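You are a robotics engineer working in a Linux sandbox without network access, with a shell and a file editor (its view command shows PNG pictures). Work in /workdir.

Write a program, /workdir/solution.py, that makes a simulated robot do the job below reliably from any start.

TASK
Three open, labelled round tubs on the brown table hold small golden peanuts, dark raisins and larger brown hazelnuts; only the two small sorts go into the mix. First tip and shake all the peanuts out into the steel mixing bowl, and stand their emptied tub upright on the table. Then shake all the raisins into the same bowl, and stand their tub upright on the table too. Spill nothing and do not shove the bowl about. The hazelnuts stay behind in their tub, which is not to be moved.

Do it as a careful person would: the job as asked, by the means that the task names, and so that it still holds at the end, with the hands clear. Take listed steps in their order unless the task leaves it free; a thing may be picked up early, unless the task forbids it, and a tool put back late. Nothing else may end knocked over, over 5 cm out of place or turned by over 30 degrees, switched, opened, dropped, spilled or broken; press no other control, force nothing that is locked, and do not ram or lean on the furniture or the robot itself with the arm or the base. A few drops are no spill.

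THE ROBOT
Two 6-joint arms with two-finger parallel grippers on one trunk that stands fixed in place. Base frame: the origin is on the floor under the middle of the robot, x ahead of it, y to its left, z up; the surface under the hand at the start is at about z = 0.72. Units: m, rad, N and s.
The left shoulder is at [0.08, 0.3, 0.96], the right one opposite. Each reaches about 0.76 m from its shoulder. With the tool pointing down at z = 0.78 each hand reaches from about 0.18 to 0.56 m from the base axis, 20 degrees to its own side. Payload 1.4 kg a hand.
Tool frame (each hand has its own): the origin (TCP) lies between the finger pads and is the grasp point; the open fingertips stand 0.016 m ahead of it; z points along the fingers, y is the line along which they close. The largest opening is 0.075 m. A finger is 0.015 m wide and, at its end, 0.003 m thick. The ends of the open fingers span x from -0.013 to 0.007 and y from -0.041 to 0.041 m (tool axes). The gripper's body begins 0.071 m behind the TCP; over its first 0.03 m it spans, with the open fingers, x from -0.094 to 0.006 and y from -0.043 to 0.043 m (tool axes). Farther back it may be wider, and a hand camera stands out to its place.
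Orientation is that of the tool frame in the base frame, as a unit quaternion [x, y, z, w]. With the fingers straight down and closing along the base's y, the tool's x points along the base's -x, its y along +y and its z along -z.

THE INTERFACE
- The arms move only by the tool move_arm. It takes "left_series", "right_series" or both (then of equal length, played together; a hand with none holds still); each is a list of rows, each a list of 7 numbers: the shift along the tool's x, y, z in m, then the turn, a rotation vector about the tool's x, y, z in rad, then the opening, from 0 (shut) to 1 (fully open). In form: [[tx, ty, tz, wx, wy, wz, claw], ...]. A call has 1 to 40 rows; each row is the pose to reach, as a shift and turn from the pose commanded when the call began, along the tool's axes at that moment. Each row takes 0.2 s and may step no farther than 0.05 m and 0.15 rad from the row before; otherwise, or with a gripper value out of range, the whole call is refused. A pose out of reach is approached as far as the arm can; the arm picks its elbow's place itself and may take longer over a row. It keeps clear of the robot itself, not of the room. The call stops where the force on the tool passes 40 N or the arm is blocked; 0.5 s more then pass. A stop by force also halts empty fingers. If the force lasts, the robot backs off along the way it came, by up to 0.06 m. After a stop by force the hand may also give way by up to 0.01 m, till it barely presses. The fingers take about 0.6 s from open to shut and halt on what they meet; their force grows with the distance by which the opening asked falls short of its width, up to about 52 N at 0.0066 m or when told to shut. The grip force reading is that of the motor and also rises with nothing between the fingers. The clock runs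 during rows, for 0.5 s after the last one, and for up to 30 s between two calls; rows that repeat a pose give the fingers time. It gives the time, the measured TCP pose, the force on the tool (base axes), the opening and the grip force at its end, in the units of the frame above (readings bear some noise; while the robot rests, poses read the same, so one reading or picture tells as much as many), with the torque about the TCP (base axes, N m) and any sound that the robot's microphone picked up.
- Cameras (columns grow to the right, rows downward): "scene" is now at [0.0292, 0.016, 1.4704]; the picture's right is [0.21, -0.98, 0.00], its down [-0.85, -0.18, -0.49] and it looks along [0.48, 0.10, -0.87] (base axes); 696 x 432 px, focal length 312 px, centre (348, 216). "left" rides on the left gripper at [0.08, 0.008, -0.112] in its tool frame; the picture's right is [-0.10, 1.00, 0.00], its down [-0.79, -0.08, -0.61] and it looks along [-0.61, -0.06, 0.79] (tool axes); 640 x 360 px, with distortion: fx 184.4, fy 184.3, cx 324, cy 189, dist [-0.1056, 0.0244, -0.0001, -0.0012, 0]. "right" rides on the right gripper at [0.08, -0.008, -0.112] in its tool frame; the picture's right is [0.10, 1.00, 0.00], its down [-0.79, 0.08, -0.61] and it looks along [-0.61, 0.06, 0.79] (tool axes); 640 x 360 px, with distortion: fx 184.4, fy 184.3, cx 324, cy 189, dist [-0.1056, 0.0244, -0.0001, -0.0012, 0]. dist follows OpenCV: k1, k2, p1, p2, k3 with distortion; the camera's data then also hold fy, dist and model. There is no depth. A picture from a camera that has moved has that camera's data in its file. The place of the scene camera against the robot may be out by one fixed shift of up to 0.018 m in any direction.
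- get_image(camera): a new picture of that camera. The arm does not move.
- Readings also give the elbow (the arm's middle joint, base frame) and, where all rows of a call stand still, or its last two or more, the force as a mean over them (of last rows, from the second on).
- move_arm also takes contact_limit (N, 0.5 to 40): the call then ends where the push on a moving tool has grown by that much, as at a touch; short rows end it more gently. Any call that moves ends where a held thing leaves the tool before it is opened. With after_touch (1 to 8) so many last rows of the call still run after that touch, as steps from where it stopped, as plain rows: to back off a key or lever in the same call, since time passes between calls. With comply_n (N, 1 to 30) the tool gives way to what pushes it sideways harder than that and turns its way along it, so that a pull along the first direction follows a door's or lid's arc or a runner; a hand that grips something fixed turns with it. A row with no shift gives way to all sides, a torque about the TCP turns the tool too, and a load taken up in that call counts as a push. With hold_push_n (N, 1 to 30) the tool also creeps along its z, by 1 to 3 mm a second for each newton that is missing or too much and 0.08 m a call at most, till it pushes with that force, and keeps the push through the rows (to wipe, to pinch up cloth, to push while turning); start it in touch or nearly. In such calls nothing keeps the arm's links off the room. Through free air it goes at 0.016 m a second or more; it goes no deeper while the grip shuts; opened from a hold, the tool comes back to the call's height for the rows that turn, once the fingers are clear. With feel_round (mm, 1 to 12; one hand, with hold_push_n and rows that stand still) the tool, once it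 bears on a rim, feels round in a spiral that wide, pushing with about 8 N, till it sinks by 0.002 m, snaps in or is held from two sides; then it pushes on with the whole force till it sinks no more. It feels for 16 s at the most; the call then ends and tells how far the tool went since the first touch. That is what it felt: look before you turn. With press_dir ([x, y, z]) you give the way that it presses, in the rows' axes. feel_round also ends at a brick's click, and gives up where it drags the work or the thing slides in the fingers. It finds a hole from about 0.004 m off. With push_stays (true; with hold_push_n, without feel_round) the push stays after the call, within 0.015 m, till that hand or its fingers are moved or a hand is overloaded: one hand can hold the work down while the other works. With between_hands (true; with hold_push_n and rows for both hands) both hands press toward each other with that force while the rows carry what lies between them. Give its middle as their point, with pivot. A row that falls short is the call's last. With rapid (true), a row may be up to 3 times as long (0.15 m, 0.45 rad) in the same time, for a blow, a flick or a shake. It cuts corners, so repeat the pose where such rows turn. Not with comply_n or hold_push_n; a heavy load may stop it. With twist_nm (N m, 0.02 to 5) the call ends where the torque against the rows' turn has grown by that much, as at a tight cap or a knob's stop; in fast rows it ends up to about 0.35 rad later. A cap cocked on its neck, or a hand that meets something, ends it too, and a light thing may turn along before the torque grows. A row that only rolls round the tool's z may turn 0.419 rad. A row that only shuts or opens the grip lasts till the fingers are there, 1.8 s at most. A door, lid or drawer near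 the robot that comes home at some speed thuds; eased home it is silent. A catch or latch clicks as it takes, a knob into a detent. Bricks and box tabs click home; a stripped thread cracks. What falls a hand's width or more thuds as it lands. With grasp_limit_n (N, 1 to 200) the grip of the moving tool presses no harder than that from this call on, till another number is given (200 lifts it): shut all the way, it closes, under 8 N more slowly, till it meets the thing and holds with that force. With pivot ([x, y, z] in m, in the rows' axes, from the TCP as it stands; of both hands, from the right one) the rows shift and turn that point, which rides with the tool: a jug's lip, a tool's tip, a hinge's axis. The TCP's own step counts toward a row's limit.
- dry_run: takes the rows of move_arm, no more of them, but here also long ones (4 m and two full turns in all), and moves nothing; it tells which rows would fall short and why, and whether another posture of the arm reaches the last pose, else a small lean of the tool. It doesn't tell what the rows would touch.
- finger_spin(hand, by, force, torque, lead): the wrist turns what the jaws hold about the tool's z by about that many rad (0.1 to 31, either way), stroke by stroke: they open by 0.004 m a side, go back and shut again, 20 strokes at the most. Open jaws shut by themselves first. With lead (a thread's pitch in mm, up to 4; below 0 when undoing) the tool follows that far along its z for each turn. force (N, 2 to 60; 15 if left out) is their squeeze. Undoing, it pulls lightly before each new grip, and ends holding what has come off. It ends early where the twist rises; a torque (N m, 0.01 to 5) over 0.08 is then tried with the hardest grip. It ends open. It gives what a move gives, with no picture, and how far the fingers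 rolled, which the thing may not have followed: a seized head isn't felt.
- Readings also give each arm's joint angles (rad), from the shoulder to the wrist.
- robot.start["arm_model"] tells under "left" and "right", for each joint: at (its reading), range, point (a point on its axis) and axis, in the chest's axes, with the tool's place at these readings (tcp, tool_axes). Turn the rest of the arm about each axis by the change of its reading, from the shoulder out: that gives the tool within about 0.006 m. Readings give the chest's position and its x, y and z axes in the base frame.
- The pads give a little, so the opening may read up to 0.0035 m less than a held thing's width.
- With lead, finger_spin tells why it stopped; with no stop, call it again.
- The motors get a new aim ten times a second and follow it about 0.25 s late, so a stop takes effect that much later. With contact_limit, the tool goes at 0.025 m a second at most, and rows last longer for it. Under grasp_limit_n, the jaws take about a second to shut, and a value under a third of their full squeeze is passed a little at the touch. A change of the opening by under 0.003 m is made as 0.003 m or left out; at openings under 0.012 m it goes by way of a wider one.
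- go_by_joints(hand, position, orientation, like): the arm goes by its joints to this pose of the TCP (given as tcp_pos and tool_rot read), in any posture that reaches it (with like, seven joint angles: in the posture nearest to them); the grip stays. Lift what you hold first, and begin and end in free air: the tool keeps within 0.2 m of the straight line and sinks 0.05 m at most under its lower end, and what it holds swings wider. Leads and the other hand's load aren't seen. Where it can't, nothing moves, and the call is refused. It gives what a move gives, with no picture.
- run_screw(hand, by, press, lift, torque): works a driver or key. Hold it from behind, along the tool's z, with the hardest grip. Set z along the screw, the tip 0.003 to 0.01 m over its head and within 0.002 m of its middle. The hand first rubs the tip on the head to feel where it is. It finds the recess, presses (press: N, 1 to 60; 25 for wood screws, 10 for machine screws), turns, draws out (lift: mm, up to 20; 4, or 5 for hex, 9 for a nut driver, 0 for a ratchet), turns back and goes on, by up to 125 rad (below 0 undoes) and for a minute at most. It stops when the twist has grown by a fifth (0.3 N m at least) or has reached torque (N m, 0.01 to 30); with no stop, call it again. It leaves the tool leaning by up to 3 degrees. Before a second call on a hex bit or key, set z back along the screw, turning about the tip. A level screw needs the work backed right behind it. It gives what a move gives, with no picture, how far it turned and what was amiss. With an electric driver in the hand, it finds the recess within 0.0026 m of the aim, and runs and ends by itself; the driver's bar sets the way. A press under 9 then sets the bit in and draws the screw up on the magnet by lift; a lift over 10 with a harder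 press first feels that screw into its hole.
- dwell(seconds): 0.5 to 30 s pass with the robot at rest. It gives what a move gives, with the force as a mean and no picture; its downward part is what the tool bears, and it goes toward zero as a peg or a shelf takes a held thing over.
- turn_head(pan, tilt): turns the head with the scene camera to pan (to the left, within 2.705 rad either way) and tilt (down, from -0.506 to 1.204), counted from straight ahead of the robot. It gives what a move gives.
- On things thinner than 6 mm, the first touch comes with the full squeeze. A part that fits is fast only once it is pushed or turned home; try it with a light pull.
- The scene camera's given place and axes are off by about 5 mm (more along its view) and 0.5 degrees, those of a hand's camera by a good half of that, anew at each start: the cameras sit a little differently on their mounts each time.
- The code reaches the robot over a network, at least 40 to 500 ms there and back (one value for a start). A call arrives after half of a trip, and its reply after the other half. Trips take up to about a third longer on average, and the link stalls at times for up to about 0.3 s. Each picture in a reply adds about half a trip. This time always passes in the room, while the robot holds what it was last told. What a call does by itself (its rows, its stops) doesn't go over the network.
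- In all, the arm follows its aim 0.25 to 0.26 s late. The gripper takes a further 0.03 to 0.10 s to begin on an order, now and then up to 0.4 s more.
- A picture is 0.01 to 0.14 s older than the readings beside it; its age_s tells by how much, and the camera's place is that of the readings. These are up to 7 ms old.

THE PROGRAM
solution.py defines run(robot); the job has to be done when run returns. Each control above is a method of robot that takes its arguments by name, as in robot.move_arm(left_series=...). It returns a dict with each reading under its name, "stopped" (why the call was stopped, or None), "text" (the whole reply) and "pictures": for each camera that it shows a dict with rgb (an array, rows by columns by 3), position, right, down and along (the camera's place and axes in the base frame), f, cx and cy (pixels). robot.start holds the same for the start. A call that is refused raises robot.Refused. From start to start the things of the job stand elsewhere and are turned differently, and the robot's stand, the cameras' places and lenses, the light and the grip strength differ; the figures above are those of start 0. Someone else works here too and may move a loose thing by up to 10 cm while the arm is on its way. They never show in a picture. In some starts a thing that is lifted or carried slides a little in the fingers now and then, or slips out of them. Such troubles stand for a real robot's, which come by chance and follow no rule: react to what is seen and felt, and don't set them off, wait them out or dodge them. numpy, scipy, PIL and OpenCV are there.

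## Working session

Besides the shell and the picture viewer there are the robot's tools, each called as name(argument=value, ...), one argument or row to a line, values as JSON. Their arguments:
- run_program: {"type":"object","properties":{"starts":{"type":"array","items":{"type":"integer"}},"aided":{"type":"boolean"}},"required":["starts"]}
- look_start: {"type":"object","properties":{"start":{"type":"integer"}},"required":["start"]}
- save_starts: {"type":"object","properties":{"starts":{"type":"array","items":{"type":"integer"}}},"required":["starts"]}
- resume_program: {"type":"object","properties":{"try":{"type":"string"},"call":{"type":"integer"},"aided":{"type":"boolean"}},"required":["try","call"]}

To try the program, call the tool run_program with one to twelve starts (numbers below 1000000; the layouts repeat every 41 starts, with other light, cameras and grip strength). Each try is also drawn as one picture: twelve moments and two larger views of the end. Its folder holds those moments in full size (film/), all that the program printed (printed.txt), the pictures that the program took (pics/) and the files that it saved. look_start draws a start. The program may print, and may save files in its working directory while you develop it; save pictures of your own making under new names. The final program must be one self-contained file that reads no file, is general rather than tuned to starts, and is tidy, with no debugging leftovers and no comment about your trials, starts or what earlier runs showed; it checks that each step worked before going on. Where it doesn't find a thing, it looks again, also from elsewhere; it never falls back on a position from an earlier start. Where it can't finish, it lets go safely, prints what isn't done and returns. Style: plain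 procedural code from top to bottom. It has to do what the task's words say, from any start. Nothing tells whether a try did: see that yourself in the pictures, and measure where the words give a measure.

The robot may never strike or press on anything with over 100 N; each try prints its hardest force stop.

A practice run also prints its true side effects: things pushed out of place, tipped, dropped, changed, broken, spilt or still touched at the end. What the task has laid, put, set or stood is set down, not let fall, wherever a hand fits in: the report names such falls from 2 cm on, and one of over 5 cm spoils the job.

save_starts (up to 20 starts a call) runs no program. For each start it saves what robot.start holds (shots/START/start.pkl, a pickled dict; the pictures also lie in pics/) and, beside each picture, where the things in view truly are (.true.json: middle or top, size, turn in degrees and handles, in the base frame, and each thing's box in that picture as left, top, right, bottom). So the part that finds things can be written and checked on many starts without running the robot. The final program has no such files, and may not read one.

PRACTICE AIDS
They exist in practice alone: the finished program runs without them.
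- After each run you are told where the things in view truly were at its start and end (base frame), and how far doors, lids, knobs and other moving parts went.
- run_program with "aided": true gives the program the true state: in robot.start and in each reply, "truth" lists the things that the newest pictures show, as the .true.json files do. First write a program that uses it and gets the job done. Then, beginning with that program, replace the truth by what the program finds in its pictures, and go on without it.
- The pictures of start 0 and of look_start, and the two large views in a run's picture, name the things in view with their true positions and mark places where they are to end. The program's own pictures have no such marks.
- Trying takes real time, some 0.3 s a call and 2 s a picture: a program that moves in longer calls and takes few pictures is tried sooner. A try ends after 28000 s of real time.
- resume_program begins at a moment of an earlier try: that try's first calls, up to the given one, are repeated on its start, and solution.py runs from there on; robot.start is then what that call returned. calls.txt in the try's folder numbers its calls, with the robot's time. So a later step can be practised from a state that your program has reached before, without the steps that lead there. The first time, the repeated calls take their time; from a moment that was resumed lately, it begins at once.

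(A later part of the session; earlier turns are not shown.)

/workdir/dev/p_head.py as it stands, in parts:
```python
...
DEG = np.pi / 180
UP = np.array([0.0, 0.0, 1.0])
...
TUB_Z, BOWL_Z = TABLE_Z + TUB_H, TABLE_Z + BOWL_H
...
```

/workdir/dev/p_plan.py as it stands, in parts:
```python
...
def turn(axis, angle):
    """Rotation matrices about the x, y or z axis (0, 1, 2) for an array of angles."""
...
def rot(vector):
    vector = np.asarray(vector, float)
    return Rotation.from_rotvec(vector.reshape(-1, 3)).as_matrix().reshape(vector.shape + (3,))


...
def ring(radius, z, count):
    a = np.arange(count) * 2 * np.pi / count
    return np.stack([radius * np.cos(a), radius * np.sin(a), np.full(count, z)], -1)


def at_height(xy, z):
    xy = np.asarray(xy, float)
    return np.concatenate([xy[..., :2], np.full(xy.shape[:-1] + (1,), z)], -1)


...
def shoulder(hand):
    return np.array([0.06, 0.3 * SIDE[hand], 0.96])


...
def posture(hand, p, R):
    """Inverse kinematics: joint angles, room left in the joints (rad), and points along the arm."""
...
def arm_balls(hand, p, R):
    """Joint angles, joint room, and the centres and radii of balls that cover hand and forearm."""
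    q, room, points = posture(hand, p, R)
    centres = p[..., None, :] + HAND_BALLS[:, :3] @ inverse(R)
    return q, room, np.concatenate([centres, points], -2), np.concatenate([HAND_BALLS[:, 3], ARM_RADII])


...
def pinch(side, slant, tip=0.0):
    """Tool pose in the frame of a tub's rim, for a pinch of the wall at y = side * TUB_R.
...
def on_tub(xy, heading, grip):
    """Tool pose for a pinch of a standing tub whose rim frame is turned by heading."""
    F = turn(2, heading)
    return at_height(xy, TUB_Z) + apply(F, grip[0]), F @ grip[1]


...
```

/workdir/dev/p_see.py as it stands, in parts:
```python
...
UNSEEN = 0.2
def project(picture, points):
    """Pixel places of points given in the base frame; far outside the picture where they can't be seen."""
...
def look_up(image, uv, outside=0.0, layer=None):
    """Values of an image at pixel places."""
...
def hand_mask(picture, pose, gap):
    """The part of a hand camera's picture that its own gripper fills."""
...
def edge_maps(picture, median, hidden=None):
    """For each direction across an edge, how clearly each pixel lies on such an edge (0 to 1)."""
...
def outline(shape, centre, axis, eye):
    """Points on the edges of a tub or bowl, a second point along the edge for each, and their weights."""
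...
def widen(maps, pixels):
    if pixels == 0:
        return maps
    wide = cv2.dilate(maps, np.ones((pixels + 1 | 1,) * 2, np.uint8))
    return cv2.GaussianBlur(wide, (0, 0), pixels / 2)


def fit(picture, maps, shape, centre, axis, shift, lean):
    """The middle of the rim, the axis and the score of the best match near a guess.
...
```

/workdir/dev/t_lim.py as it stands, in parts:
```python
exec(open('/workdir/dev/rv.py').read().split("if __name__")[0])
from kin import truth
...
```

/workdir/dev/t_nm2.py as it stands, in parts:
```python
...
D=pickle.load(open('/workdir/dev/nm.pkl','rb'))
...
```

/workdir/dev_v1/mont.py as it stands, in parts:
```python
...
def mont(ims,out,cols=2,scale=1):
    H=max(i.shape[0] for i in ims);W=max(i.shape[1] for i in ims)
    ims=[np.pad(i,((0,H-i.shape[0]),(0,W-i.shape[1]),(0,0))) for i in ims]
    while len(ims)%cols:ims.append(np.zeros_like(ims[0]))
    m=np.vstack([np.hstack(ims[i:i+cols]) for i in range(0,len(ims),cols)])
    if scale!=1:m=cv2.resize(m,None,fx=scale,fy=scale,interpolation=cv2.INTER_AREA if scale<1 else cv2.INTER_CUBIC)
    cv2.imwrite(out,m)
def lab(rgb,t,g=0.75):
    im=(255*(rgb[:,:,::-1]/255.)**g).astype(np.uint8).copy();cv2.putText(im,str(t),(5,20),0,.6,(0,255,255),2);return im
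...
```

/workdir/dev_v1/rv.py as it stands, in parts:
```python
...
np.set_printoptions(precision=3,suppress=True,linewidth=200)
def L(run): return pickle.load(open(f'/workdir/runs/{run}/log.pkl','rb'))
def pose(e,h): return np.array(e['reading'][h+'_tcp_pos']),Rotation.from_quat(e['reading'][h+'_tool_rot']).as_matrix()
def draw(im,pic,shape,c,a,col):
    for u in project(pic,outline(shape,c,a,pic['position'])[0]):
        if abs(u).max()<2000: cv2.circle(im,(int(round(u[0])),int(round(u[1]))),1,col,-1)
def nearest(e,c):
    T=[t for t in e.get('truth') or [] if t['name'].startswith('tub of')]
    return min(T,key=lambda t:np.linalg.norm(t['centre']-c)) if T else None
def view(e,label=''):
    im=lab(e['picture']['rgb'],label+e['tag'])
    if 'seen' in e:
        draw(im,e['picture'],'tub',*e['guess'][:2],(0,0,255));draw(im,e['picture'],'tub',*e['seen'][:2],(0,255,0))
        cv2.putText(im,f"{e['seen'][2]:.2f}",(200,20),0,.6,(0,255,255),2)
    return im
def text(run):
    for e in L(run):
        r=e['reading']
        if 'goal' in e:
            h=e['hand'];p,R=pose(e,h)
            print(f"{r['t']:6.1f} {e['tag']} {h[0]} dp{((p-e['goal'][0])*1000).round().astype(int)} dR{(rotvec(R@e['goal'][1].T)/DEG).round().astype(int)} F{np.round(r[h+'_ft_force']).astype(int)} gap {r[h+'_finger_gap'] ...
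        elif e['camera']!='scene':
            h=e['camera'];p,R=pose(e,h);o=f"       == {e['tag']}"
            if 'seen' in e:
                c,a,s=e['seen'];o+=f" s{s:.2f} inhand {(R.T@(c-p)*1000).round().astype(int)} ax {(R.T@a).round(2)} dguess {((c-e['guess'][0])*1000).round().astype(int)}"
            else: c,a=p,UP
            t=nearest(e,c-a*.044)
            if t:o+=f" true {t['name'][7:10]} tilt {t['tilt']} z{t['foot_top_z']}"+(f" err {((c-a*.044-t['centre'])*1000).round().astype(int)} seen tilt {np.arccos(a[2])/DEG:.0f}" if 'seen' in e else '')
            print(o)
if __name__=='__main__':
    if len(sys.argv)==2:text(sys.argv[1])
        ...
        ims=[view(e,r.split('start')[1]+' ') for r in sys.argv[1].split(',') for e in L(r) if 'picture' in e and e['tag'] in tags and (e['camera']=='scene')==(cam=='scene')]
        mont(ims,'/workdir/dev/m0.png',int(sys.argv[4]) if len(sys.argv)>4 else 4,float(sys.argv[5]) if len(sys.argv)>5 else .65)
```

```bash
cd /workdir; cat > dev/t_prop.py <<'E'
exec(open('/workdir/dev/rv.py').read().split("if __name__")[0])
ims=[]
for run in sorted(glob.glob('/workdir/runs/'+sys.argv[1])):
    run=run.split('/')[-1]
    try: log=L(run)
    except Exception: continue
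    last=None
    for e in log:
        if e['tag']=='look' and 'seen' in e: last=e
        if e['tag']=='hover' and 'seen' in e and last is not None:
            h=e['camera'];p0,R0=pose(last,h);p1,R1=pose(e,h)
            c,a,s=last['seen']
            E=rot(np.cross(a,UP))
            cs=p0+E@(c-p0)
            g=p1+E.T@(cs-p1)
            pic=e['picture'];maps=edge_maps(pic,5,hand_mask(pic,(p1,R1),e['reading'][h+'_finger_gap']))
            c1,a1,s1=fit(pic,maps,'tub',g,a,0.006,2*DEG)
            t=nearest(e,c-a*.044)
            f=lambda v:str((v*1000).round().astype(int)).ljust(14)
            co,ao,so=e['seen']
            print(run,h[0],f"tip{np.arcsin(abs(R1[2,1]))/DEG:3.0f} look s{s:.2f} ax",(a[:2]/DEG).round(),'err',f(c-a*.044-t['centre']),'| old',f'{so:.2f}',f(co-c),(ao[:2]/DEG).round(),'| pred',f(g-c),'new',f'{s1:.2f}',f(c1-g),(a1[:2]/DEG).round())
            im=lab(pic['rgb'],run[-2:]);draw(im,pic,'tub',g,a,(0,0,255));draw(im,pic,'tub',c1,a1,(0,255,0));ims.append(im)
mont(ims[:12],'/workdir/dev/m0.png',3,.8)
E
python3 dev/t_prop.py '01[01]_*'; python3 dev/t_prop.py '011_start24' >/dev/null
```

```text
010_start1 l tip  4 look s0.55 ax [ 2. -0.] err [-4  6 -3]     | old 0.31 [ 6 -7 -4]     [3. 0.] | pred [2 0 1]        new 0.31 [ 4 -6 -5]     [ 3. -0.]
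010_start1 l tip 13 look s0.61 ax [3. 2.] err [-8 -6 -6]     | old 0.44 [4 3 1]        [1. 3.] | pred [ 3  2 -2]     new 0.43 [1 1 3]        [1. 3.]
010_start12 l tip 46 look s0.60 ax [-4.  2.] err [ 3 -7 28]     | old 0.40 [16  1 -8]     [7. 3.] | pred [-2  1 -6]     new 0.35 [5 1 4]        [-4.  2.]
010_start12 r tip 20 look s0.53 ax [-4. -3.] err [ 9  9 28]     | old 0.42 [-7  3 -1]     [-4. -3.] | pred [-1 -1 -8]     new 0.43 [-7  4  6]     [-6. -3.]
010_start12 l tip  5 look s0.53 ax [-2.  1.] err [ 5 -7 21]     | old 0.45 [-5  0 -3]     [-3.  2.] | pred [ 0  0 -3]     new 0.46 [-4 -1  0]     [-3.  2.]
010_start12 l tip 35 look s0.60 ax [-3. -0.] err [ 7 -3 21]     | old 0.39 [-6  0 -5]     [-1.  1.] | pred [-2  0 -4]     new 0.39 [-5  0  0]     [-2.  0.]
010_start16 r tip 21 look s0.56 ax [4. 1.] err [-9 -4 -3]     | old 0.45 [ 2  3 -1]     [0. 1.] | pred [3 1 5]        new 0.37 [-2 -1 11]     [4. 3.]
010_start16 r tip  4 look s0.59 ax [0. 2.] err [2 1 3]        | old 0.45 [-3 -2 -1]     [1. 3.] | pred [ 0  1 -2]     new 0.45 [-3 -4  1]     [1. 3.]
010_start24 l tip 41 look s0.48 ax [7. 0.] err [ -8   3 -33]  | old 0.32 [11 -2  5]     [2. 0.] | pred [10  0  3]     new 0.32 [ 2 -3  1]     [3. 0.]
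010_start24 l tip 40 look s0.50 ax [6. 1.] err [ -8   4 -29]  | old 0.33 [8 2 0]        [ 5. -3.] | pred [9 1 3]        new 0.33 [-1  0 -3]     [ 5. -3.]
010_start24 l tip 40 look s0.48 ax [6. 1.] err [ -9   3 -30]  | old 0.30 [11  0 -4]     [2. 1.] | pred [9 1 3]        new 0.35 [ 15 -10  -4]  [10. -2.]
010_start24 l tip 41 look s0.49 ax [5. 1.] err [-10   3 -29]  | old 0.31 [11  3 -2]     [4. 1.] | pred [7 1 2]        new 0.32 [ 4  3 -4]     [4. 1.]
010_start24 l tip 35 look s0.49 ax [6. 1.] err [ -9   2 -27]  | old 0.30 [14 -3 -2]     [ 5. -1.] | pred [8 2 2]        new 0.31 [ 7 -4 -4]     [ 5. -0.]
010_start24 l tip 34 look s0.52 ax [6. 1.] err [-10   4 -28]  | old 0.31 [14 -4 -1]     [ 4. -1.] | pred [9 2 3]        new 0.32 [ 6 -6 -2]     [6. 1.]
010_start24 l tip 35 look s0.48 ax [5. 1.] err [ -9   2 -28]  | old 0.32 [13 -2 -1]     [ 3. -0.] | pred [7 2 2]        new 0.32 [ 7 -3 -1]     [5. 0.]
010_start24 l tip 35 look s0.51 ax [6. 0.] err [-10   4 -26]  | old 0.32 [14 -3 -1]     [3. 1.] | pred [8 1 3]        new 0.32 [ 5 -3 -4]     [ 3. -0.]
010_start24 l tip 35 look s0.50 ax [6. 1.] err [ -9   4 -27]  | old 0.32 [14 -3  0]     [ 5. -0.] | pred [9 1 3]        new 0.33 [ 6 -5 -3]     [ 5. -0.]
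010_start24 l tip 35 look s0.50 ax [7. 1.] err [ -7   2 -29]  | old 0.31 [13 -1  1]     [4. 0.] | pred [10  1  3]     new 0.33 [ 8 -2  1]     [11. -1.]
010_start26 l tip 41 look s0.56 ax [-1. -0.] err [ 7 -1 12]     | old 0.31 [-1 -4 -1]     [ 0. -2.] | pred [-1  0 -2]     new 0.31 [ 0 -3  1]     [-0. -2.]
010_start26 r tip  5 look s0.60 ax [3. 0.] err [ -8 -11  -6]  | old 0.42 [ 1  7 -5]     [ 2. -0.] | pred [2 0 3]        new 0.42 [-1  6 -7]     [ 2. -1.]
010_start26 l tip 12 look s0.60 ax [-1. -0.] err [7 2 9]        | old 0.38 [-6 -3 -2]     [-0.  0.] | pred [ 0  0 -1]     new 0.38 [-5 -3 -2]     [-0.  0.]
010_start26 r tip  5 look s0.64 ax [2. 1.] err [-7 -9 -7]     | old 0.43 [ 0  4 -1]     [ 1. -1.] | pred [2 1 3]        new 0.42 [-2  3 -4]     [ 2. -1.]
010_start4 l tip  4 look s0.55 ax [-2.  2.] err [ 7 -8 15]     | old 0.49 [-7 -1  2]     [-4.  3.] | pred [-1  1 -4]     new 0.49 [-6 -3  6]     [-4.  3.]
010_start4 l tip 20 look s0.53 ax [-2. -0.] err [ 9 -3 15]     | old 0.44 [-6 -3  2]     [-4.  0.] | pred [-1  0 -2]     new 0.44 [-5 -2  3]     [-3.  1.]
011_start0 l tip  4 look s0.62 ax [-1.  0.] err [5 0 4]        | old 0.39 [ 3 -5 -3]     [-0. -0.] | pred [-1  0 -1]     new 0.41 [ 0 -4 -1]     [-1. -0.]
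011_start0 l tip 41 look s0.60 ax [-0. -0.] err [ 4 -1  3]     | old 0.37 [ 2 -5 -1]     [ 1. -3.] | pred [0 0 0]        new 0.36 [ 2 -5 -1]     [ 1. -3.]
011_start12 r tip 12 look s0.57 ax [-5. -2.] err [11  6 26]     | old 0.42 [-5 -2 -2]     [-5. -2.] | pred [-2 -1 -9]     new 0.43 [-3 -1  7]     [-5. -2.]
011_start12 l tip  5 look s0.55 ax [-3.  1.] err [  7 -10  20]  | old 0.45 [-6  1 -3]     [-5.  2.] | pred [-1  0 -5]     new 0.46 [-4  1  2]     [-4.  2.]
011_start12 l tip 34 look s0.53 ax [-4.  1.] err [ 6 -5 21]     | old 0.43 [8 0 2]        [8. 3.] | pred [-2  0 -6]     new 0.38 [-3  0  2]     [-2.  3.]
011_start12 l tip 53 look s0.51 ax [-3.  0.] err [ 3 -5 25]     | old 0.38 [12  2 -5]     [9. 3.] | pred [-1  0 -7]     new 0.33 [ 3  8 -5]     [-4.  1.]
011_start14 l tip  4 look s0.60 ax [1. 3.] err [-3  2  7]     | old 0.39 [-2 -3  0]     [1. 5.] | pred [1 3 0]        new 0.41 [-3 -5 -1]     [0. 6.]
011_start14 l tip 47 look s0.56 ax [-0.  2.] err [3 2 7]        | old 0.33 [-1 -2  1]     [-2.  5.] | pred [0 2 0]        new 0.34 [ 0 -4  2]     [-2.  4.]
011_start24 l tip 47 look s0.54 ax [ 4. -3.] err [ -9   0 -31]  | old 0.37 [22  0  3]     [ 5. -2.] | pred [ 5 -4  6]     new 0.40 [17  2 -3]     [ 5. -4.]
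011_start24 l tip 47 look s0.50 ax [4. 1.] err [-10   4 -29]  | old 0.29 [ -7   3 -12]  [ 1. -2.] | pred [6 1 6]        new 0.29 [18 -8 -7]     [ 3. -1.]
011_start24 l tip 53 look s0.53 ax [ 6. -1.] err [-10   2 -30]  | old 0.32 [30  1 -4]     [9. 0.] | pred [ 8 -2 10]     new 0.35 [ 22   3 -15]  [ 8. -0.]
011_start24 l tip 53 look s0.47 ax [2. 4.] err [-16   9 -16]  | old 0.25 [-12   9 -18]  [-1. -1.] | pred [ 2  5 -3]     new 0.23 [-14   6 -14]  [ 1. -1.]
011_start24 l tip 53 look s0.50 ax [3. 2.] err [-12   4 -30]  | old 0.23 [-10  -1 -12]  [ 1. -6.] | pred [4 4 2]        new 0.26 [19  7 -1]     [6. 1.]
011_start26 r tip  4 look s0.52 ax [ 2. -1.] err [-10  -7  -4]  | old 0.40 [ 7  5 -5]     [2. 0.] | pred [ 2 -1  2]     new 0.40 [ 6  6 -7]     [2. 0.]
011_start26 l tip 21 look s0.58 ax [-1. -0.] err [6 2 9]        | old 0.39 [-3 -2 -3]     [1. 1.] | pred [-1  0 -2]     new 0.40 [-3 -1 -1]     [0. 1.]
011_start26 r tip  4 look s0.65 ax [2. 1.] err [ -9 -11  -5]  | old 0.41 [ 1  6 -1]     [2. 0.] | pred [3 1 3]        new 0.41 [-1  6 -5]     [ 2. -0.]
011_start8 r tip 47 look s0.59 ax [ 1. -1.] err [ 3 -3  0]     | old 0.41 [10  5  5]     [ 6. -3.] | pred [ 1 -1  2]     new 0.40 [10  5  2]     [ 6. -3.]
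011_start8 l tip  4 look s0.62 ax [-0.  2.] err [ 3 -2  6]     | old 0.42 [-7 -3  5]     [-3.  4.] | pred [ 0  2 -3]     new 0.42 [-7 -4  8]     [-3.  4.]
```

View /workdir/dev/m0.png

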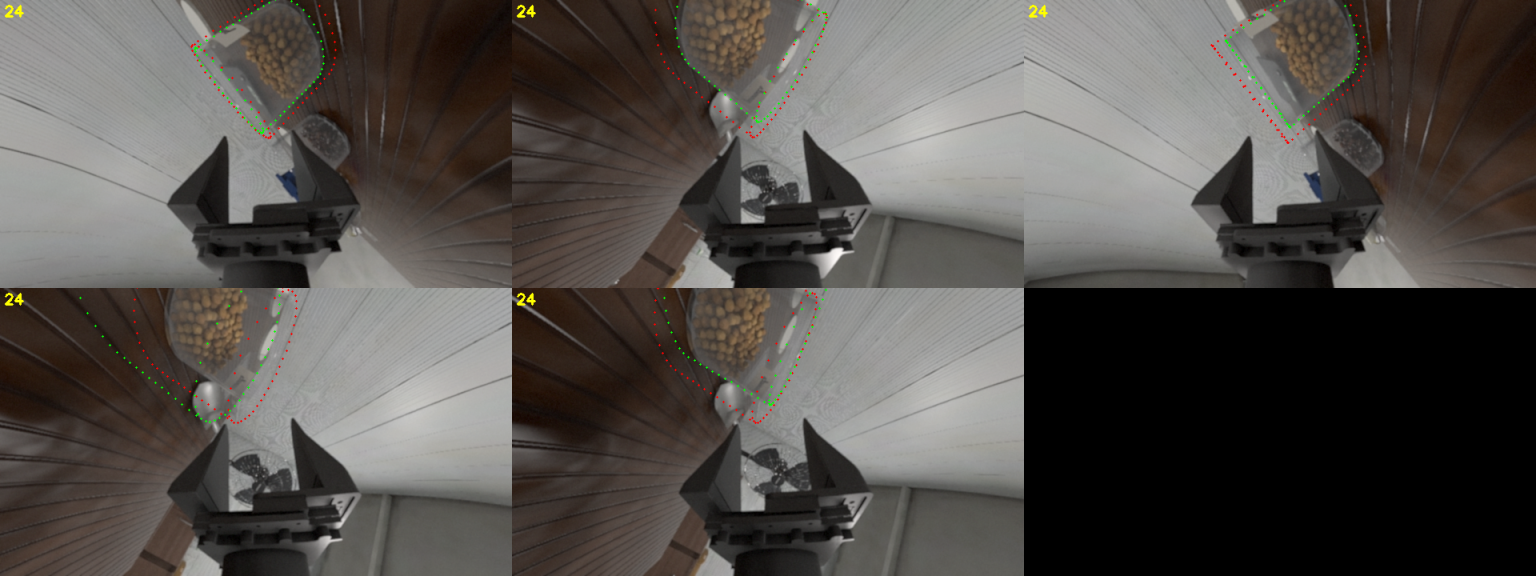

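```bash
cd /workdir; python3 - <<'E'
exec(open('/workdir/dev/rv.py').read().split("if __name__")[0])
n=0
for e in L('011_start24'):
    if e['tag'] in('look','hover') and 'seen' in e:
        print(e['tag'],e['picture']['position'],pose(e,'left')[0],e['reading']['left_joint angles'],{k:v for k,v in e['picture'].items() if k in('f','fy','cx','cy','dist','age_s')})
        for t in e['truth']: print('   ',t)
        n+=1
        if n==4:break
E
```

```text
look [0.542 0.009 0.931] [0.65  0.078 0.88 ] [0.36, 0.909, 0.0, 1.103, 0.412, 1.822, 1.363] {'f': 184.4, 'cx': 324.0, 'cy': 189.0, 'fy': 184.3, 'dist': array([-0.106,  0.024, -0.   , -0.001,  0.   ]), 'age_s': 0.037}
    {'name': 'tub of peanuts', 'centre': [0.777, 0.041, 0.764], 'size': [0.109, 0.106, 0.088], 'yaw': -4.0, 'tilt': 0, 'foot_top_z': [0.72, 0.808]}
    {'name': 'steel mixing bowl', 'centre': [0.491, 0.102, 0.77], 'size': [0.2, 0.197, 0.1], 'yaw': 143.0, 'tilt': 0, 'foot_top_z': [0.72, 0.82]}
    {'name': 'brown table', 'top': [0.778, 0.38, 0.72], 'size': [1.42, 0.815], 'yaw': -90.0}
    {'name': 'tub of raisins', 'centre': [0.766, 0.193, 0.764], 'size': [0.109, 0.106, 0.088], 'yaw': -122.0, 'tilt': 0, 'foot_top_z': [0.72, 0.808]}
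    {'name': 'flour scoop', 'centre': [0.77, -0.143, 0.736], 'size': [0.175, 0.06, 0.033], 'yaw': -90.0, 'tilt': 0, 'foot_top_z': [0.72, 0.753], 'handles': [[0.771, -0.195, 0.74]]}
    {'name': 'tub of hazelnuts', 'centre': [0.78, 0.377, 0.764], 'size': [0.109, 0.106, 0.088], 'yaw': -90.0, 'tilt': 0, 'foot_top_z': [0.72, 0.808]}
    {'name': 'clear tub', 'centre': [0.9, -0.173, 0.747], 'size': [0.171, 0.119, 0.055], 'yaw': 0.0, 'tilt': 0, 'foot_top_z': [0.72, 0.775]}
    {'name': 'hazelnuts tub lid', 'centre': [0.96, 0.34, 0.724], 'size': [0.118, 0.117, 0.009], 'yaw': -90.0, 'tilt': 0, 'foot_top_z': [0.72, 0.729]}
hover [ 0.635 -0.012  0.812] [0.742 0.073 0.802] [0.379, 1.398, 0.0, 0.649, 0.117, 2.063, 1.297] {'f': 184.4, 'cx': 324.0, 'cy': 189.0, 'fy': 184.3, 'dist': array([-0.106,  0.024, -0.   , -0.001,  0.   ]), 'age_s': 0.037}
    {'name': 'tub of peanuts', 'centre': [0.777, 0.041, 0.764], 'size': [0.109, 0.106, 0.088], 'yaw': -4.0, 'tilt': 0, 'foot_top_z': [0.72, 0.808]}
    {'name': 'steel mixing bowl', 'centre': [0.491, 0.102, 0.77], 'size': [0.2, 0.197, 0.1], 'yaw': 143.0, 'tilt': 0, 'foot_top_z': [0.72, 0.82]}
    {'name': 'brown table', 'top': [0.778, 0.38, 0.72], 'size': [1.42, 0.815], 'yaw': -90.0}
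    {'name': 'tub of raisins', 'centre': [0.766, 0.193, 0.764], 'size': [0.109, 0.106, 0.088], 'yaw': -122.0, 'tilt': 0, 'foot_top_z': [0.72, 0.808]}
    {'name': 'flour scoop', 'centre': [0.77, -0.143, 0.736], 'size': [0.175, 0.06, 0.033], 'yaw': -90.0, 'tilt': 0, 'foot_top_z': [0.72, 0.753], 'handles': [[0.771, -0.195, 0.74]]}
    {'name': 'clear tub', 'centre': [0.9, -0.173, 0.747], 'size': [0.171, 0.119, 0.055], 'yaw': 0.0, 'tilt': 0, 'foot_top_z': [0.72, 0.775]}
    {'name': 'tub of hazelnuts', 'centre': [0.78, 0.377, 0.764], 'size': [0.109, 0.106, 0.088], 'yaw': -90.0, 'tilt': 0, 'foot_top_z': [0.72, 0.808]}
    {'name': 'kitchen scale', 'centre': [1.07, 0.15, 0.729], 'size': [0.17, 0.22, 0.018], 'yaw': -90.0, 'tilt': 0, 'foot_top_z': [0.72, 0.738]}
    {'name': 'hazelnuts tub lid', 'centre': [0.96, 0.34, 0.724], 'size': [0.118, 0.117, 0.009], 'yaw': -90.0, 'tilt': 0, 'foot_top_z': [0.72, 0.729]}
    {'name': 'raisins tub lid', 'centre': [1.1, -0.043, 0.724], 'size': [0.118, 0.117, 0.009], 'yaw': -90.0, 'tilt': 0, 'foot_top_z': [0.72, 0.729]}
    {'name': 'right box latch', 'centre': [0.901, 0.464, 0.835], 'handles': [[0.901, 0.459, 0.85]], 'moves': 'turns', 'axis': [1.0, 0.0, 0.0], 'pivot': [0.901, 0.469, 0.823], 'now': 0.0, 'shut_open': [0.0, 80.0]}
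look [0.613 0.204 0.932] [0.651 0.082 0.881] [0.353, 0.909, 0.0, 1.096, 0.391, 1.326, -1.173] {'f': 184.4, 'cx': 324.0, 'cy': 189.0, 'fy': 184.3, 'dist': array([-0.106,  0.024, -0.   , -0.001,  0.   ]), 'age_s': 0.021}
    {'name': 'tub of peanuts', 'centre': [0.785, 0.036, 0.764], 'size': [0.109, 0.106, 0.088], 'yaw': -7.0, 'tilt': 0, 'foot_top_z': [0.72, 0.808]}
    {'name': 'steel mixing bowl', 'centre': [0.491, 0.102, 0.77], 'size': [0.2, 0.197, 0.1], 'yaw': 143.0, 'tilt': 0, 'foot_top_z': [0.72, 0.82]}
    {'name': 'brown table', 'top': [0.778, 0.38, 0.72], 'size': [1.42, 0.815], 'yaw': -90.0}
    {'name': 'tub of raisins', 'centre': [0.766, 0.193, 0.764], 'size': [0.109, 0.106, 0.088], 'yaw': -122.0, 'tilt': 0, 'foot_top_z': [0.72, 0.808]}
    {'name': 'flour scoop', 'centre': [0.77, -0.143, 0.736], 'size': [0.175, 0.06, 0.033], 'yaw': -90.0, 'tilt': 0, 'foot_top_z': [0.72, 0.753], 'handles': [[0.771, -0.195, 0.74]]}
    {'name': 'tub of hazelnuts', 'centre': [0.78, 0.377, 0.764], 'size': [0.109, 0.106, 0.088], 'yaw': -90.0, 'tilt': 0, 'foot_top_z': [0.72, 0.808]}
    {'name': 'kitchen scale tare button', 'centre': [0.984, 0.095, 0.739], 'handles': [[0.984, 0.095, 0.741]], 'moves': 'slides', 'axis': [0.0, 0.0, -1.0], 'now': -0.0, 'shut_open': [0.0, 0.002]}
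    {'name': 'clear tub', 'centre': [0.9, -0.173, 0.747], 'size': [0.171, 0.119, 0.055], 'yaw': 0.0, 'tilt': 0, 'foot_top_z': [0.72, 0.775]}
    {'name': 'hazelnuts tub lid', 'centre': [0.96, 0.34, 0.724], 'size': [0.118, 0.117, 0.009], 'yaw': -90.0, 'tilt': 0, 'foot_top_z': [0.72, 0.729]}
hover [0.697 0.14  0.811] [0.743 0.012 0.805] [0.384, 1.482, 0.0, 0.559, -0.04, 1.281, -1.044] {'f': 184.4, 'cx': 324.0, 'cy': 189.0, 'fy': 184.3, 'dist': array([-0.106,  0.024, -0.   , -0.001,  0.   ]), 'age_s': 0.03}
    {'name': 'tub of peanuts', 'centre': [0.785, 0.036, 0.764], 'size': [0.109, 0.106, 0.088], 'yaw': -7.0, 'tilt': 0, 'foot_top_z': [0.72, 0.808]}
    {'name': 'steel mixing bowl', 'centre': [0.491, 0.102, 0.77], 'size': [0.2, 0.197, 0.1], 'yaw': 143.0, 'tilt': 0, 'foot_top_z': [0.72, 0.82]}
    {'name': 'brown table', 'top': [0.778, 0.38, 0.72], 'size': [1.42, 0.815], 'yaw': -90.0}
    {'name': 'tub of raisins', 'centre': [0.766, 0.193, 0.764], 'size': [0.109, 0.106, 0.088], 'yaw': -122.0, 'tilt': 0, 'foot_top_z': [0.72, 0.808]}
    {'name': 'flour scoop', 'centre': [0.77, -0.143, 0.736], 'size': [0.175, 0.06, 0.033], 'yaw': -90.0, 'tilt': 0, 'foot_top_z': [0.72, 0.753], 'handles': [[0.771, -0.195, 0.74]]}
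    {'name': 'clear tub', 'centre': [0.9, -0.173, 0.747], 'size': [0.171, 0.119, 0.055], 'yaw': 0.0, 'tilt': 0, 'foot_top_z': [0.72, 0.775]}
    {'name': 'tub of hazelnuts', 'centre': [0.78, 0.377, 0.764], 'size': [0.109, 0.106, 0.088], 'yaw': -90.0, 'tilt': 0, 'foot_top_z': [0.72, 0.808]}
    {'name': 'kitchen scale', 'centre': [1.07, 0.15, 0.729], 'size': [0.17, 0.22, 0.018], 'yaw': -90.0, 'tilt': 0, 'foot_top_z': [0.72, 0.738]}
    {'name': 'raisins tub lid', 'centre': [1.1, -0.043, 0.724], 'size': [0.118, 0.117, 0.009], 'yaw': -90.0, 'tilt': 0, 'foot_top_z': [0.72, 0.729]}
    {'name': 'hazelnuts tub lid', 'centre': [0.96, 0.34, 0.724], 'size': [0.118, 0.117, 0.009], 'yaw': -90.0, 'tilt': 0, 'foot_top_z': [0.72, 0.729]}
    {'name': 'peanuts tub lid', 'centre': [1.1, -0.193, 0.724], 'size': [0.118, 0.117, 0.009], 'yaw': -90.0, 'tilt': 0, 'foot_top_z': [0.72, 0.729]}
```

```bash
cd /workdir; cat > dev/t_cal.py <<'E'
exec(open('/workdir/dev/rv.py').read().split("if __name__")[0])
def pts_for(T,eye):
    A,B,W=[],[],[]
    for t in T:
        if 'centre' not in t or t.get('tilt',0)>2: continue
        c=np.array(t['centre'])
        if t['name'].startswith('tub of'): a,b=outline('tub',at_height(c,t['foot_top_z'][1]),UP,eye)
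        elif t['name'].startswith('steel mixing'): a,b=outline('bowl',at_height(c,BOWL_Z),UP,eye)
        elif t['name'].endswith('tub lid'):
            a=at_height(c,0)+ring(.0585,.727,24);b=at_height(c,0)+ring(.0585,.727,24)@turn(2,.05).T
        else: continue
        A.append(a);B.append(b)
    return np.concatenate(A),np.concatenate(B)
def calib(e,T):
    h=e['camera'];pic=e['picture'];maps=edge_maps(pic,3,hand_mask(pic,pose(e,h),e['reading'][h+'_finger_gap']))
    A,B=pts_for(T,pic['position']);o=pic['position']
    def tr(x,P): return (P[None]-o-x[:,None,:3])@rot(x[:,3:])+o   # world as seen by read camera
    def sc(x,m):
        uv=project(pic,tr(x,A));st=project(pic,tr(x,B))-uv
        ac=np.rint(np.arctan2(st[...,0],-st[...,1])*12/np.pi).astype(int)%12
        return look_up(m,uv,UNSEEN,ac).mean(-1)
    rng=np.random.default_rng(0);S=np.array([.012]*3+[.06]*3)
    x=rng.normal(size=(12000,6))*S
    for px,keep in ((12,300),(8,160),(6,80),(5,60),(4,40),(3,24),(2,12),(2,12),(1,8),(1,8),(0,6),(0,3),(0,1)):
        s=sc(x,widen(maps,px))-.001*((x/S)**2).sum(1);b=np.argsort(-s)[:keep]
        ch=np.repeat(x[b],3000//keep,0);z=(px+.7)*.5/184
        x=np.concatenate([x[b],ch+rng.normal(size=ch.shape)*np.array([z*.25]*3+[z]*3)*rng.uniform(.2,1.2,(len(ch),1))])
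    x=x[:1];im=lab(pic['rgb'],e['tag'])
    for u in project(pic,tr(x,A))[0]:
        if abs(u).max()<2000: cv2.circle(im,(int(round(u[0])),int(round(u[1]))),1,(0,255,0),-1)
    return x[0],s[b[0]],im
if __name__=='__main__':
  ims=[]
  for run in sys.argv[1].split(','):
    known={}
    for e in L(run):
        for t in e.get('truth') or []: known[t['name']]=t
        if e['tag'] in sys.argv[2].split(',') and 'picture' in e and e['camera']!='scene' and len(ims)<int(sys.argv[3]):
            x,s,im=calib(e,list(known.values()));ims.append(im);h=e['camera'];p,R=pose(e,h);o=e['picture']['position']
            tcp=o+x[:3]+rot(x[3:])@(p-o)-p
            print(run,e['tag'].ljust(6),f'{s:.2f} cam',(x[:3]*1000).round(),'rot',(x[3:]/DEG).round(1),'tcp',(tcp*1000).round(),'q',posture(h,p,R)[0].round(2))
  mont(ims,'/workdir/dev/m0.png',3,.8)
E
python3 dev/t_cal.py 011_start24 look,hover 9
```

```text
011_start24 look   0.43 cam [-10.  -3.   8.] rot [-1.5 -5.9  1.9] tcp [-8. -1. 18.] q [-0.36  0.91  1.11  0.41  0.25 -1.36]
011_start24 hover  0.31 cam [-19.  -1.  15.] rot [-1.8 -5.7  1.1] tcp [-20.   1.  23.] q [-0.38  1.4   0.66  0.11  0.49 -1.3 ]
011_start24 look   0.34 cam [-19.  -2.  10.] rot [-1.6 -5.9  2.1] tcp [-10.  -2.  18.] q [-0.35  0.91  1.09  0.4  -0.25  1.17]
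011_start24 hover  0.25 cam [-24.   5.  14.] rot [-3.7 -5.   1.6] tcp [-20.   7.  26.] q [-0.38  1.48  0.55 -0.04 -0.29  1.05]
011_start24 look   0.47 cam [-12.  -4.  10.] rot [-1.8 -6.   1.7] tcp [-10.  -2.  18.] q [-0.44  0.91  1.12  0.43  0.41 -1.5 ]
011_start24 hover  0.19 cam [-23. -15.  11.] rot [13.5 -8.5  3.3] tcp [-30. -13.  47.] q [-0.37  1.42  0.73 -0.11  0.49 -1.28]
011_start24 look   0.47 cam [-12.  -4.  10.] rot [-1.9 -5.9  1.6] tcp [-10.  -3.  18.] q [-0.46  0.96  1.02  0.48  0.42 -1.53]
011_start24 look   0.36 cam [-17.  -0.   9.] rot [-1.4 -5.7  1.8] tcp [-8. -0. 16.] q [-0.33  0.95  0.96  0.56 -0.32  1.2 ]
011_start24 hover  0.26 cam [-24.   4.  13.] rot [-3.5 -4.4  1.5] tcp [-21.   5.  25.] q [-0.39  1.42  0.7  -0.17 -0.25  1.11]
```

View /workdir/dev/m0.png

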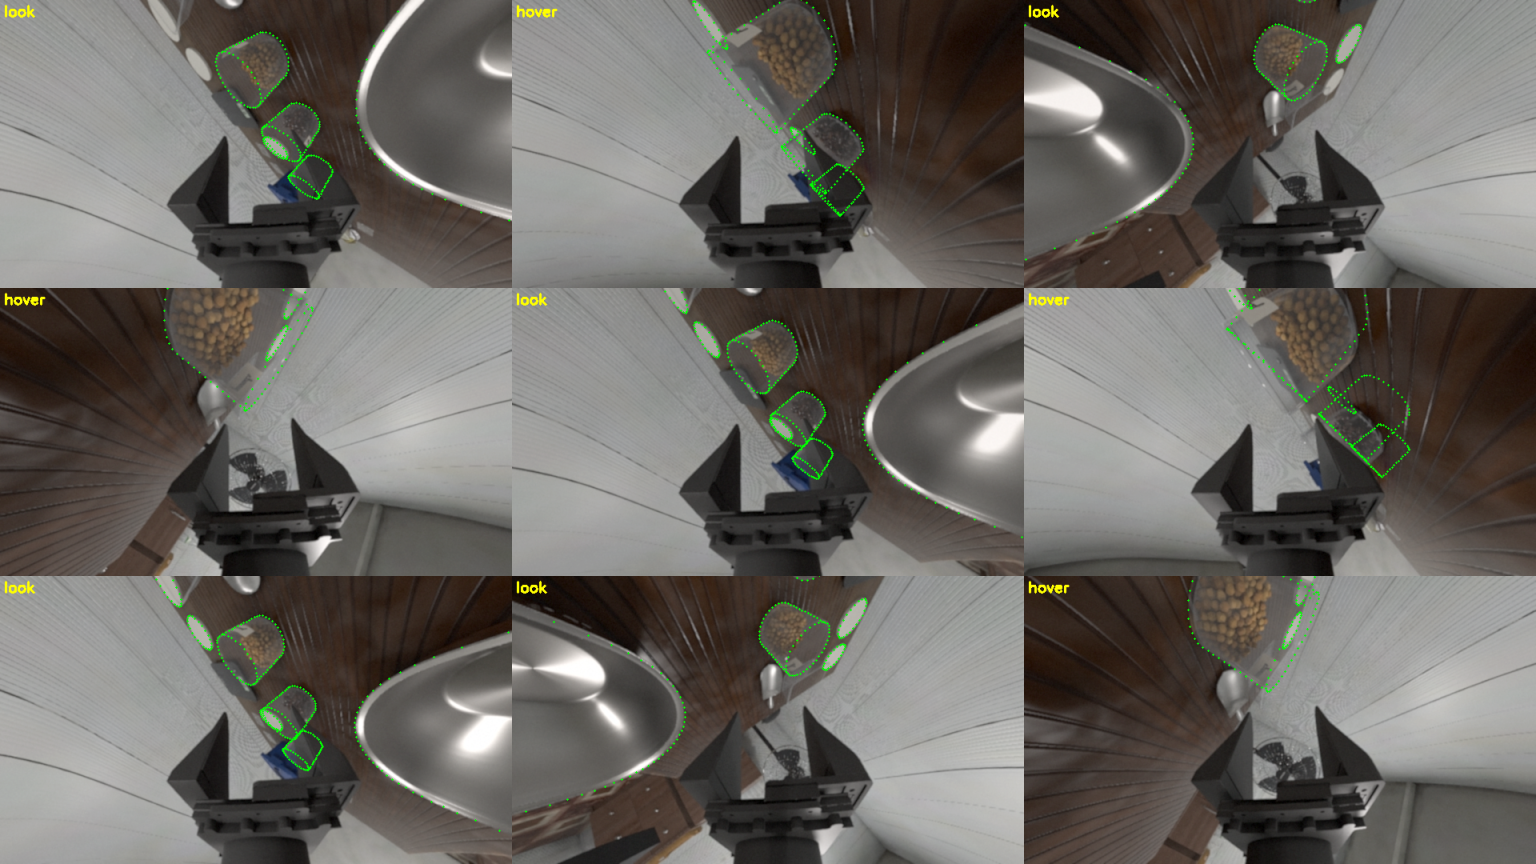

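```bash
cd /workdir; cat > dev/t_reach2.py <<'E'
exec(open('/workdir/dev/rv.py').read().split("if __name__")[0])
H=np.arange(0,360,2)*DEG;D=np.arange(.70,.83,.001)
for tip in (24,30,36,42,48,54,60,66):
    o=f'tip {tip}: '
    for slant in (0,18,32,44,54,62):
        best=0
        for d in D[::-1]:
            xy=shoulder('left')[:2]+d*np.array([np.cos(-.35),np.sin(-.35)])
            p,R=on_tub(xy,H,pinch(1,slant*DEG,tip*DEG))
            q,room,c,r=arm_balls('left',p,R)
            ok=(q[:,2]>.46)&(room>0)&((c[...,2]-r).min(-1)>.722)
            if ok.any():best=d;i=np.argmax(np.where(ok,q[:,2],0));break
        o+=f' sl{slant}: {best:.3f} (low {(c[i,:,2]-r).min():.3f})' if best else f' sl{slant}: -'
    print(o)
E
python3 dev/t_reach2.py; python3 dev/rv.py 011_start12 | tail -n +95 | head -60; cat runs/011_start12/printed.txt
```

```text
tip 24:  sl0: 0.701 (low 0.751) sl18: 0.700 (low 0.752) sl32: 0.714 (low 0.753) sl44: 0.731 (low 0.754) sl54: 0.743 (low 0.755) sl62: 0.747 (low 0.741)
tip 30:  sl0: 0.723 (low 0.747) sl18: 0.722 (low 0.748) sl32: 0.733 (low 0.749) sl44: 0.745 (low 0.750) sl54: 0.753 (low 0.750) sl62: 0.755 (low 0.741)
tip 36:  sl0: 0.743 (low 0.742) sl18: 0.743 (low 0.743) sl32: 0.750 (low 0.744) sl44: 0.758 (low 0.745) sl54: 0.762 (low 0.746) sl62: 0.761 (low 0.739)
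tip 42:  sl0: 0.760 (low 0.738) sl18: 0.761 (low 0.739) sl32: 0.765 (low 0.740) sl44: 0.769 (low 0.740) sl54: 0.770 (low 0.741) sl62: 0.767 (low 0.738)
tip 48:  sl0: 0.775 (low 0.733) sl18: 0.776 (low 0.734) sl32: 0.778 (low 0.735) sl44: 0.779 (low 0.736) sl54: 0.777 (low 0.736) sl62: 0.772 (low 0.737)
tip 54:  sl0: 0.787 (low 0.729) sl18: 0.787 (low 0.730) sl32: 0.788 (low 0.730) sl44: 0.786 (low 0.731) sl54: 0.782 (low 0.731) sl62: 0.775 (low 0.729)
tip 60:  sl0: 0.795 (low 0.725) sl18: 0.796 (low 0.725) sl32: 0.794 (low 0.726) sl44: 0.791 (low 0.724) sl54: - sl62: -
tip 66:  sl0: - sl18: - sl32: - sl44: - sl54: - sl62: -
       == half s0.46 inhand [ -7 -52  -6] ax [-0.66 -0.09 -0.75] dguess [-6  1  3] true rai tilt 38 z[0.842, 0.993] err [ 3 -6  9] seen tilt 40
 231.3 move l dp[ 5  4 10] dR[ 1 -2 -1] F[-7  6  2] gap 0.0036 58.9 
       == tipped true rai tilt 116 z[0.836, 0.999]
 232.8 move l dp[ 0 -4  0] dR[0 0 0] F[ 2 -2  0] gap 0.0036 59.5 
 236.7 move l dp[ -4  -3 -10] dR[1 1 0] F[ 4 -4 -4] gap 0.0036 59.3 
       == shaken true rai tilt 115 z[0.824, 0.988]
 244.0 move l dp[-2  3  9] dR[ 0 -1  0] F[-5 -2 -2] gap 0.003 58.8 
       == back s0.37 inhand [ -5 -52  -6] ax [-0.57 -0.1  -0.81] dguess [-4 -1 -1] true rai tilt 12 z[0.872, 0.99] err [2 2 4] seen tilt 14
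 249.3 move l dp[ 2 -3  0] dR[ 0 -1  0] F[-10  -5  -3] gap 0.003 59.3 
 251.4 move l dp[1 0 4] dR[0 0 0] F[0 0 2] gap 0.003 59.1 
       == down s0.45 inhand [-14 -55  -1] ax [-0.71 -0.15 -0.69] dguess [11 -3  1] true rai tilt 6 z[0.75, 0.852] err [4 8 9] seen tilt 10
 254.2 move l dp[ 0  0 -3] dR[ 0  8 -1] F[0 0 0] gap 0.003 58.8 stopped in row 4 (left hand): the force on the tool passed its limit at 40 N (the readings are from after the stop); the commanded pose is now the measured one
 260.4 move l dp[-1  2  4] dR[0 0 0] F[-14   6  -2] gap 0.003 59.4 
 265.2 move l dp[ 1 -2  2] dR[0 0 0] F[-11   4   2] gap 0.003 58.3 
 266.6 move l dp[ 1 -1  3] dR[0 0 0] F[-7  2  2] gap 0.003 58.6 
       == lower true rai tilt 31 z[0.734, 0.865]
 268.5 move l dp[-1  0 -4] dR[0 0 0] F[-4  1  2] gap 0.003 59.1 
       == lower true rai tilt 31 z[0.721, 0.853]
 270.4 move l dp[0 0 1] dR[0 0 0] F[-5  1  2] gap 0.003 58.7 
       == lower true rai tilt 31 z[0.715, 0.847]
 272.3 move l dp[3 0 7] dR[ 0 -1  0] F[-8  2  3] gap 0.003 59.3 
       == lower true rai tilt 32 z[0.714, 0.847]
 277.8 move l dp[ 0  0 -7] dR[0 0 0] F[ 3 -1  0] gap 0.0639 0.0 
       == open true rai tilt 13 z[0.716, 0.83]
 281.8 move l dp[ 2  4 -2] dR[1 0 0] F[-12   6  -2] gap 0.0639 0.0 
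       == left true rai tilt 0 z[0.72, 0.808]
 283.6 move l dp[ 0 -2 -4] dR[0 1 0] F[12 -6  3] gap 0.0639 0.0 
 285.6 joints l dp[ 0 -1 -1] dR[-1  1  0] F[ 3 -1  3] gap 0.0639 0.1 
 293.7 joints l dp[-2 -4  2] dR[-1  0 -1] F[-7  5 -3] gap 0.0639 0.1 
 295.6 move l dp[-2  2  1] dR[0 1 0] F[-4  2  0] gap 0.0639 0.0 
       == look s0.51 inhand [ 10 -83 137] ax [-0.4  -0.56 -0.72] dguess [ 4 -2 25] true rai tilt 0 z[0.72, 0.808] err [ 3 -5 25] seen tilt 3
 303.0 move l dp[2 1 0] dR[0 0 0] F[-17   7   2] gap 0.0639 0.0 
       == hover s0.38 inhand [ 50 -11  33] ax [-0.49 -0.85 -0.2 ] dguess [12  2 -5] true rai tilt 0 z[0.72, 0.808] err [ 5 -5 21] seen tilt 9
 306.1 move l dp[-7  3 -7] dR[1 1 0] F[-1  1  0] gap 0.0639 0.4 
 307.2 move l dp[ 4 -1 12] dR[-1 -2  0] F[-5  0  2] gap 0.0639 0.0 
 308.4 move l dp[-2  1 -1] dR[0 0 0] F[-21   6   7] gap 0.0636 0.0 
       == in s0.22 inhand [  1 -59  12] ax [-0.56 -0.74 -0.36] dguess [ 2 20  4] true rai tilt 19 z[0.714, 0.838] err [18 -5 13] seen tilt 5
 320.1 move l dp[-10   3 -27] dR[1 3 0] F[ 8 -4 -2] gap 0.0063 22.8 
       == shut true rai tilt 47 z[0.703, 0.861]
 322.8 move l dp[ 1 -1 -2] dR[0 0 0] F[10 -4 -4] gap 0.0063 23.5 
       == lift s0.20 inhand [-30 -41 -25] ax [-0.62  0.04 -0.79] dguess [-13  16   5] true rai tilt 49 z[0.75, 0.909] err [ 4  4 17] seen tilt 55
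 326.5 move l dp[ 0  1 -4] dR[0 0 0] F[ 7 -3 -2] gap 0.0063 23.2 
 333.1 move l dp[-2 -2 11] dR[ 0 -1  0] F[-8 -2 -3] gap 0.0063 23.5 
 339.8 move l dp[0 3 0] dR[-1  0  0] F[-1  0  1] gap 0.0063 23.8 
       == half s0.44 inhand [-22 -50 -43] ax [-0.48 -0.06 -0.87] dguess [-9  4 17] true rai tilt 41 z[0.855, 1.02] err [ 0 -7  4] seen tilt 43
 348.5 move l dp[ 1  1 -3] dR[ 0  1 -1] F[-6  5  1] gap 0.0063 23.2 
       == tipped true rai tilt 109 z[0.817, 0.989]
 349.9 move l dp[ 0 -5 -1] dR[0 0 0] F[ 3 -2 -2] gap 0.0063 23.2 
 353.8 move l dp[-2  2 -5] dR[0 0 0] F[ 4 -3 -2] gap 0.006 21.5 
       == shaken true rai tilt 107 z[0.819, 0.991]
 359.2 move l dp[-1  1  8] dR[0 0 0] F[-12  -1  -3] gap 0.006 20.9 
       == back s0.39 inhand [-21 -49 -45] ax [-0.44 -0.06 -0.9 ] dguess [-1  1  0] true rai tilt 11 z[0.884, 0.993] err [0 0 4] seen tilt 13
 366.3 move l dp[ 2 -3 -2] dR[0 0 0] F[-8 -2 -2] gap 0.006 21.0 
 368.3 move l dp[2 1 4] dR[0 0 0] F[ 0 -1  2] gap 0.006 20.8 
       == down s0.40 inhand [-21 -48 -46] ax [-0.42 -0.05 -0.91] dguess [-1  0  1] true rai tilt 5 z[0.752, 0.852] err [0 5 8] seen tilt 2
 371.4 move l dp[-3 -1 -2] dR[0 0 0] F[-9 -3  2] gap 0.006 20.6 
 372.8 move l dp[-1  0  2] dR[0 0 0] F[-7 -2  2] gap 0.006 20.8 
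       == lower true rai tilt 6 z[0.718, 0.819]
 374.6 move l dp[4 2 7] dR[ 0 -1  0] F[-6 -2  4] gap 0.006 21.6 
       == lower true rai tilt 5 z[0.718, 0.818]
peanuts right -1 slant 54 tip 8 heading 348 5.3
  place [ 0.59 -0.05] 1.7
peanuts left 1 slant 54 tip 0 heading 348 1.4
  place [ 0.54 -0.07] 5.0
raisins left 1 slant 54 tip 30 heading 44 3.9
  place [0.57 0.43] 0.8
  STOPPED 254.2 stopped in row 4 (left hand): the force on the tool passed its limit a
Starting over: stopped in row 4 (left hand): the force on the tool passed its limit at 40 N (the readings are from after the stop); the commanded pose is now the measured one
raisins left 1 slant 54 tip 48 heading 56 7.9
  place [0.59 0.43] 1.9
```

```bash
cd /workdir; python3 - <<'E'
exec(open('/workdir/dev/rv.py').read().split("if __name__")[0])
log=L('011_start12')
ims=[]
for i,e in enumerate(log):
    t=e['reading']['t']
    if 243<t<255:
        if 'goal' in e:
            print(t,e['tag'],'goal',e['goal'][0],posture('left',*e['goal'])[0],'meas',pose(e,'left')[0],e['reading']['left_joint angles'], e['reading']['text'][:600] if e['reading']['stopped'] else '')
        else: ims.append(view(e))
sv=[e for e in log if e['tag']=='survey']
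ims+= [view(sv[2]),view(sv[3])]
mont(ims,'/workdir/dev/m0.png',2,1.1)
for t in sv[2]['truth']:
    if 'centre' in t and 'size' in t: print(t['name'],t['centre'],t['size'])
E
```

```text
244.0 move goal [0.579 0.286 0.957] [ 0.134  0.598  1.282  0.679 -0.672  0.648] meas [0.577 0.289 0.966] [-0.141, 0.586, 0.0, 1.267, 0.703, 0.894, -0.661] 
249.3 move goal [0.563 0.475 0.945] [ 0.38   0.652  1.172  0.713 -0.161  0.06 ] meas [0.564 0.471 0.945] [-0.375, 0.646, 0.0, 1.187, 0.696, 1.403, -0.054] 
251.4 move goal [0.563 0.475 0.835] [ 0.38   0.749  1.457  0.332 -0.161  0.06 ] meas [0.564 0.475 0.84 ] [-0.379, 0.745, 0.0, 1.447, 0.344, 1.408, -0.056] 
254.2 move goal [0.554 0.474 0.81 ] [ 0.408  0.692  1.779 -0.109 -0.224  0.015] meas [0.554 0.474 0.806] [-0.394, 0.745, 0.0, 1.616, 0.131, 1.382, -0.045] t: 254.2
left_tcp_pos: [0.5538, 0.4742, 0.8062]
left_tool_rot: [-0.134, 0.935, -0.018, 0.329]
left_ft_force: [-0.1, 0.2, -0.2]
left_ft_torque: [0.02, 0.02, 0.02]
left_finger_gap: 0.003
left_gripper_force: 58.8
left_joint angles: [-0.394, 0.745, 0.0, 1.616, 0.131, 1.382, -0.045]
left_elbow: [0.2442, 0.3769, 1.1539]
right_tcp_pos: [0.2791, -0.4496, 1.0687]
right_tool_rot: [0.265, 0.869, -0.122, 0.4]
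right_ft_force: [-0.4, 0.8, -0.5]
right_ft_torque: [0.03, 0.03, 0.01]
right_finger_gap: 0.0642
right_gripper_force: 0.0
right_joint angles: [-0.602, -0.593, 0.0, 2.084, 0.789, 1.564, -0.007]
right_el
tub of peanuts [0.543, -0.051, 0.764] [0.109, 0.106, 0.088]
steel mixing bowl [0.524, 0.192, 0.77] [0.2, 0.197, 0.1]
tub of raisins [0.754, 0.086, 0.764] [0.109, 0.106, 0.088]
```

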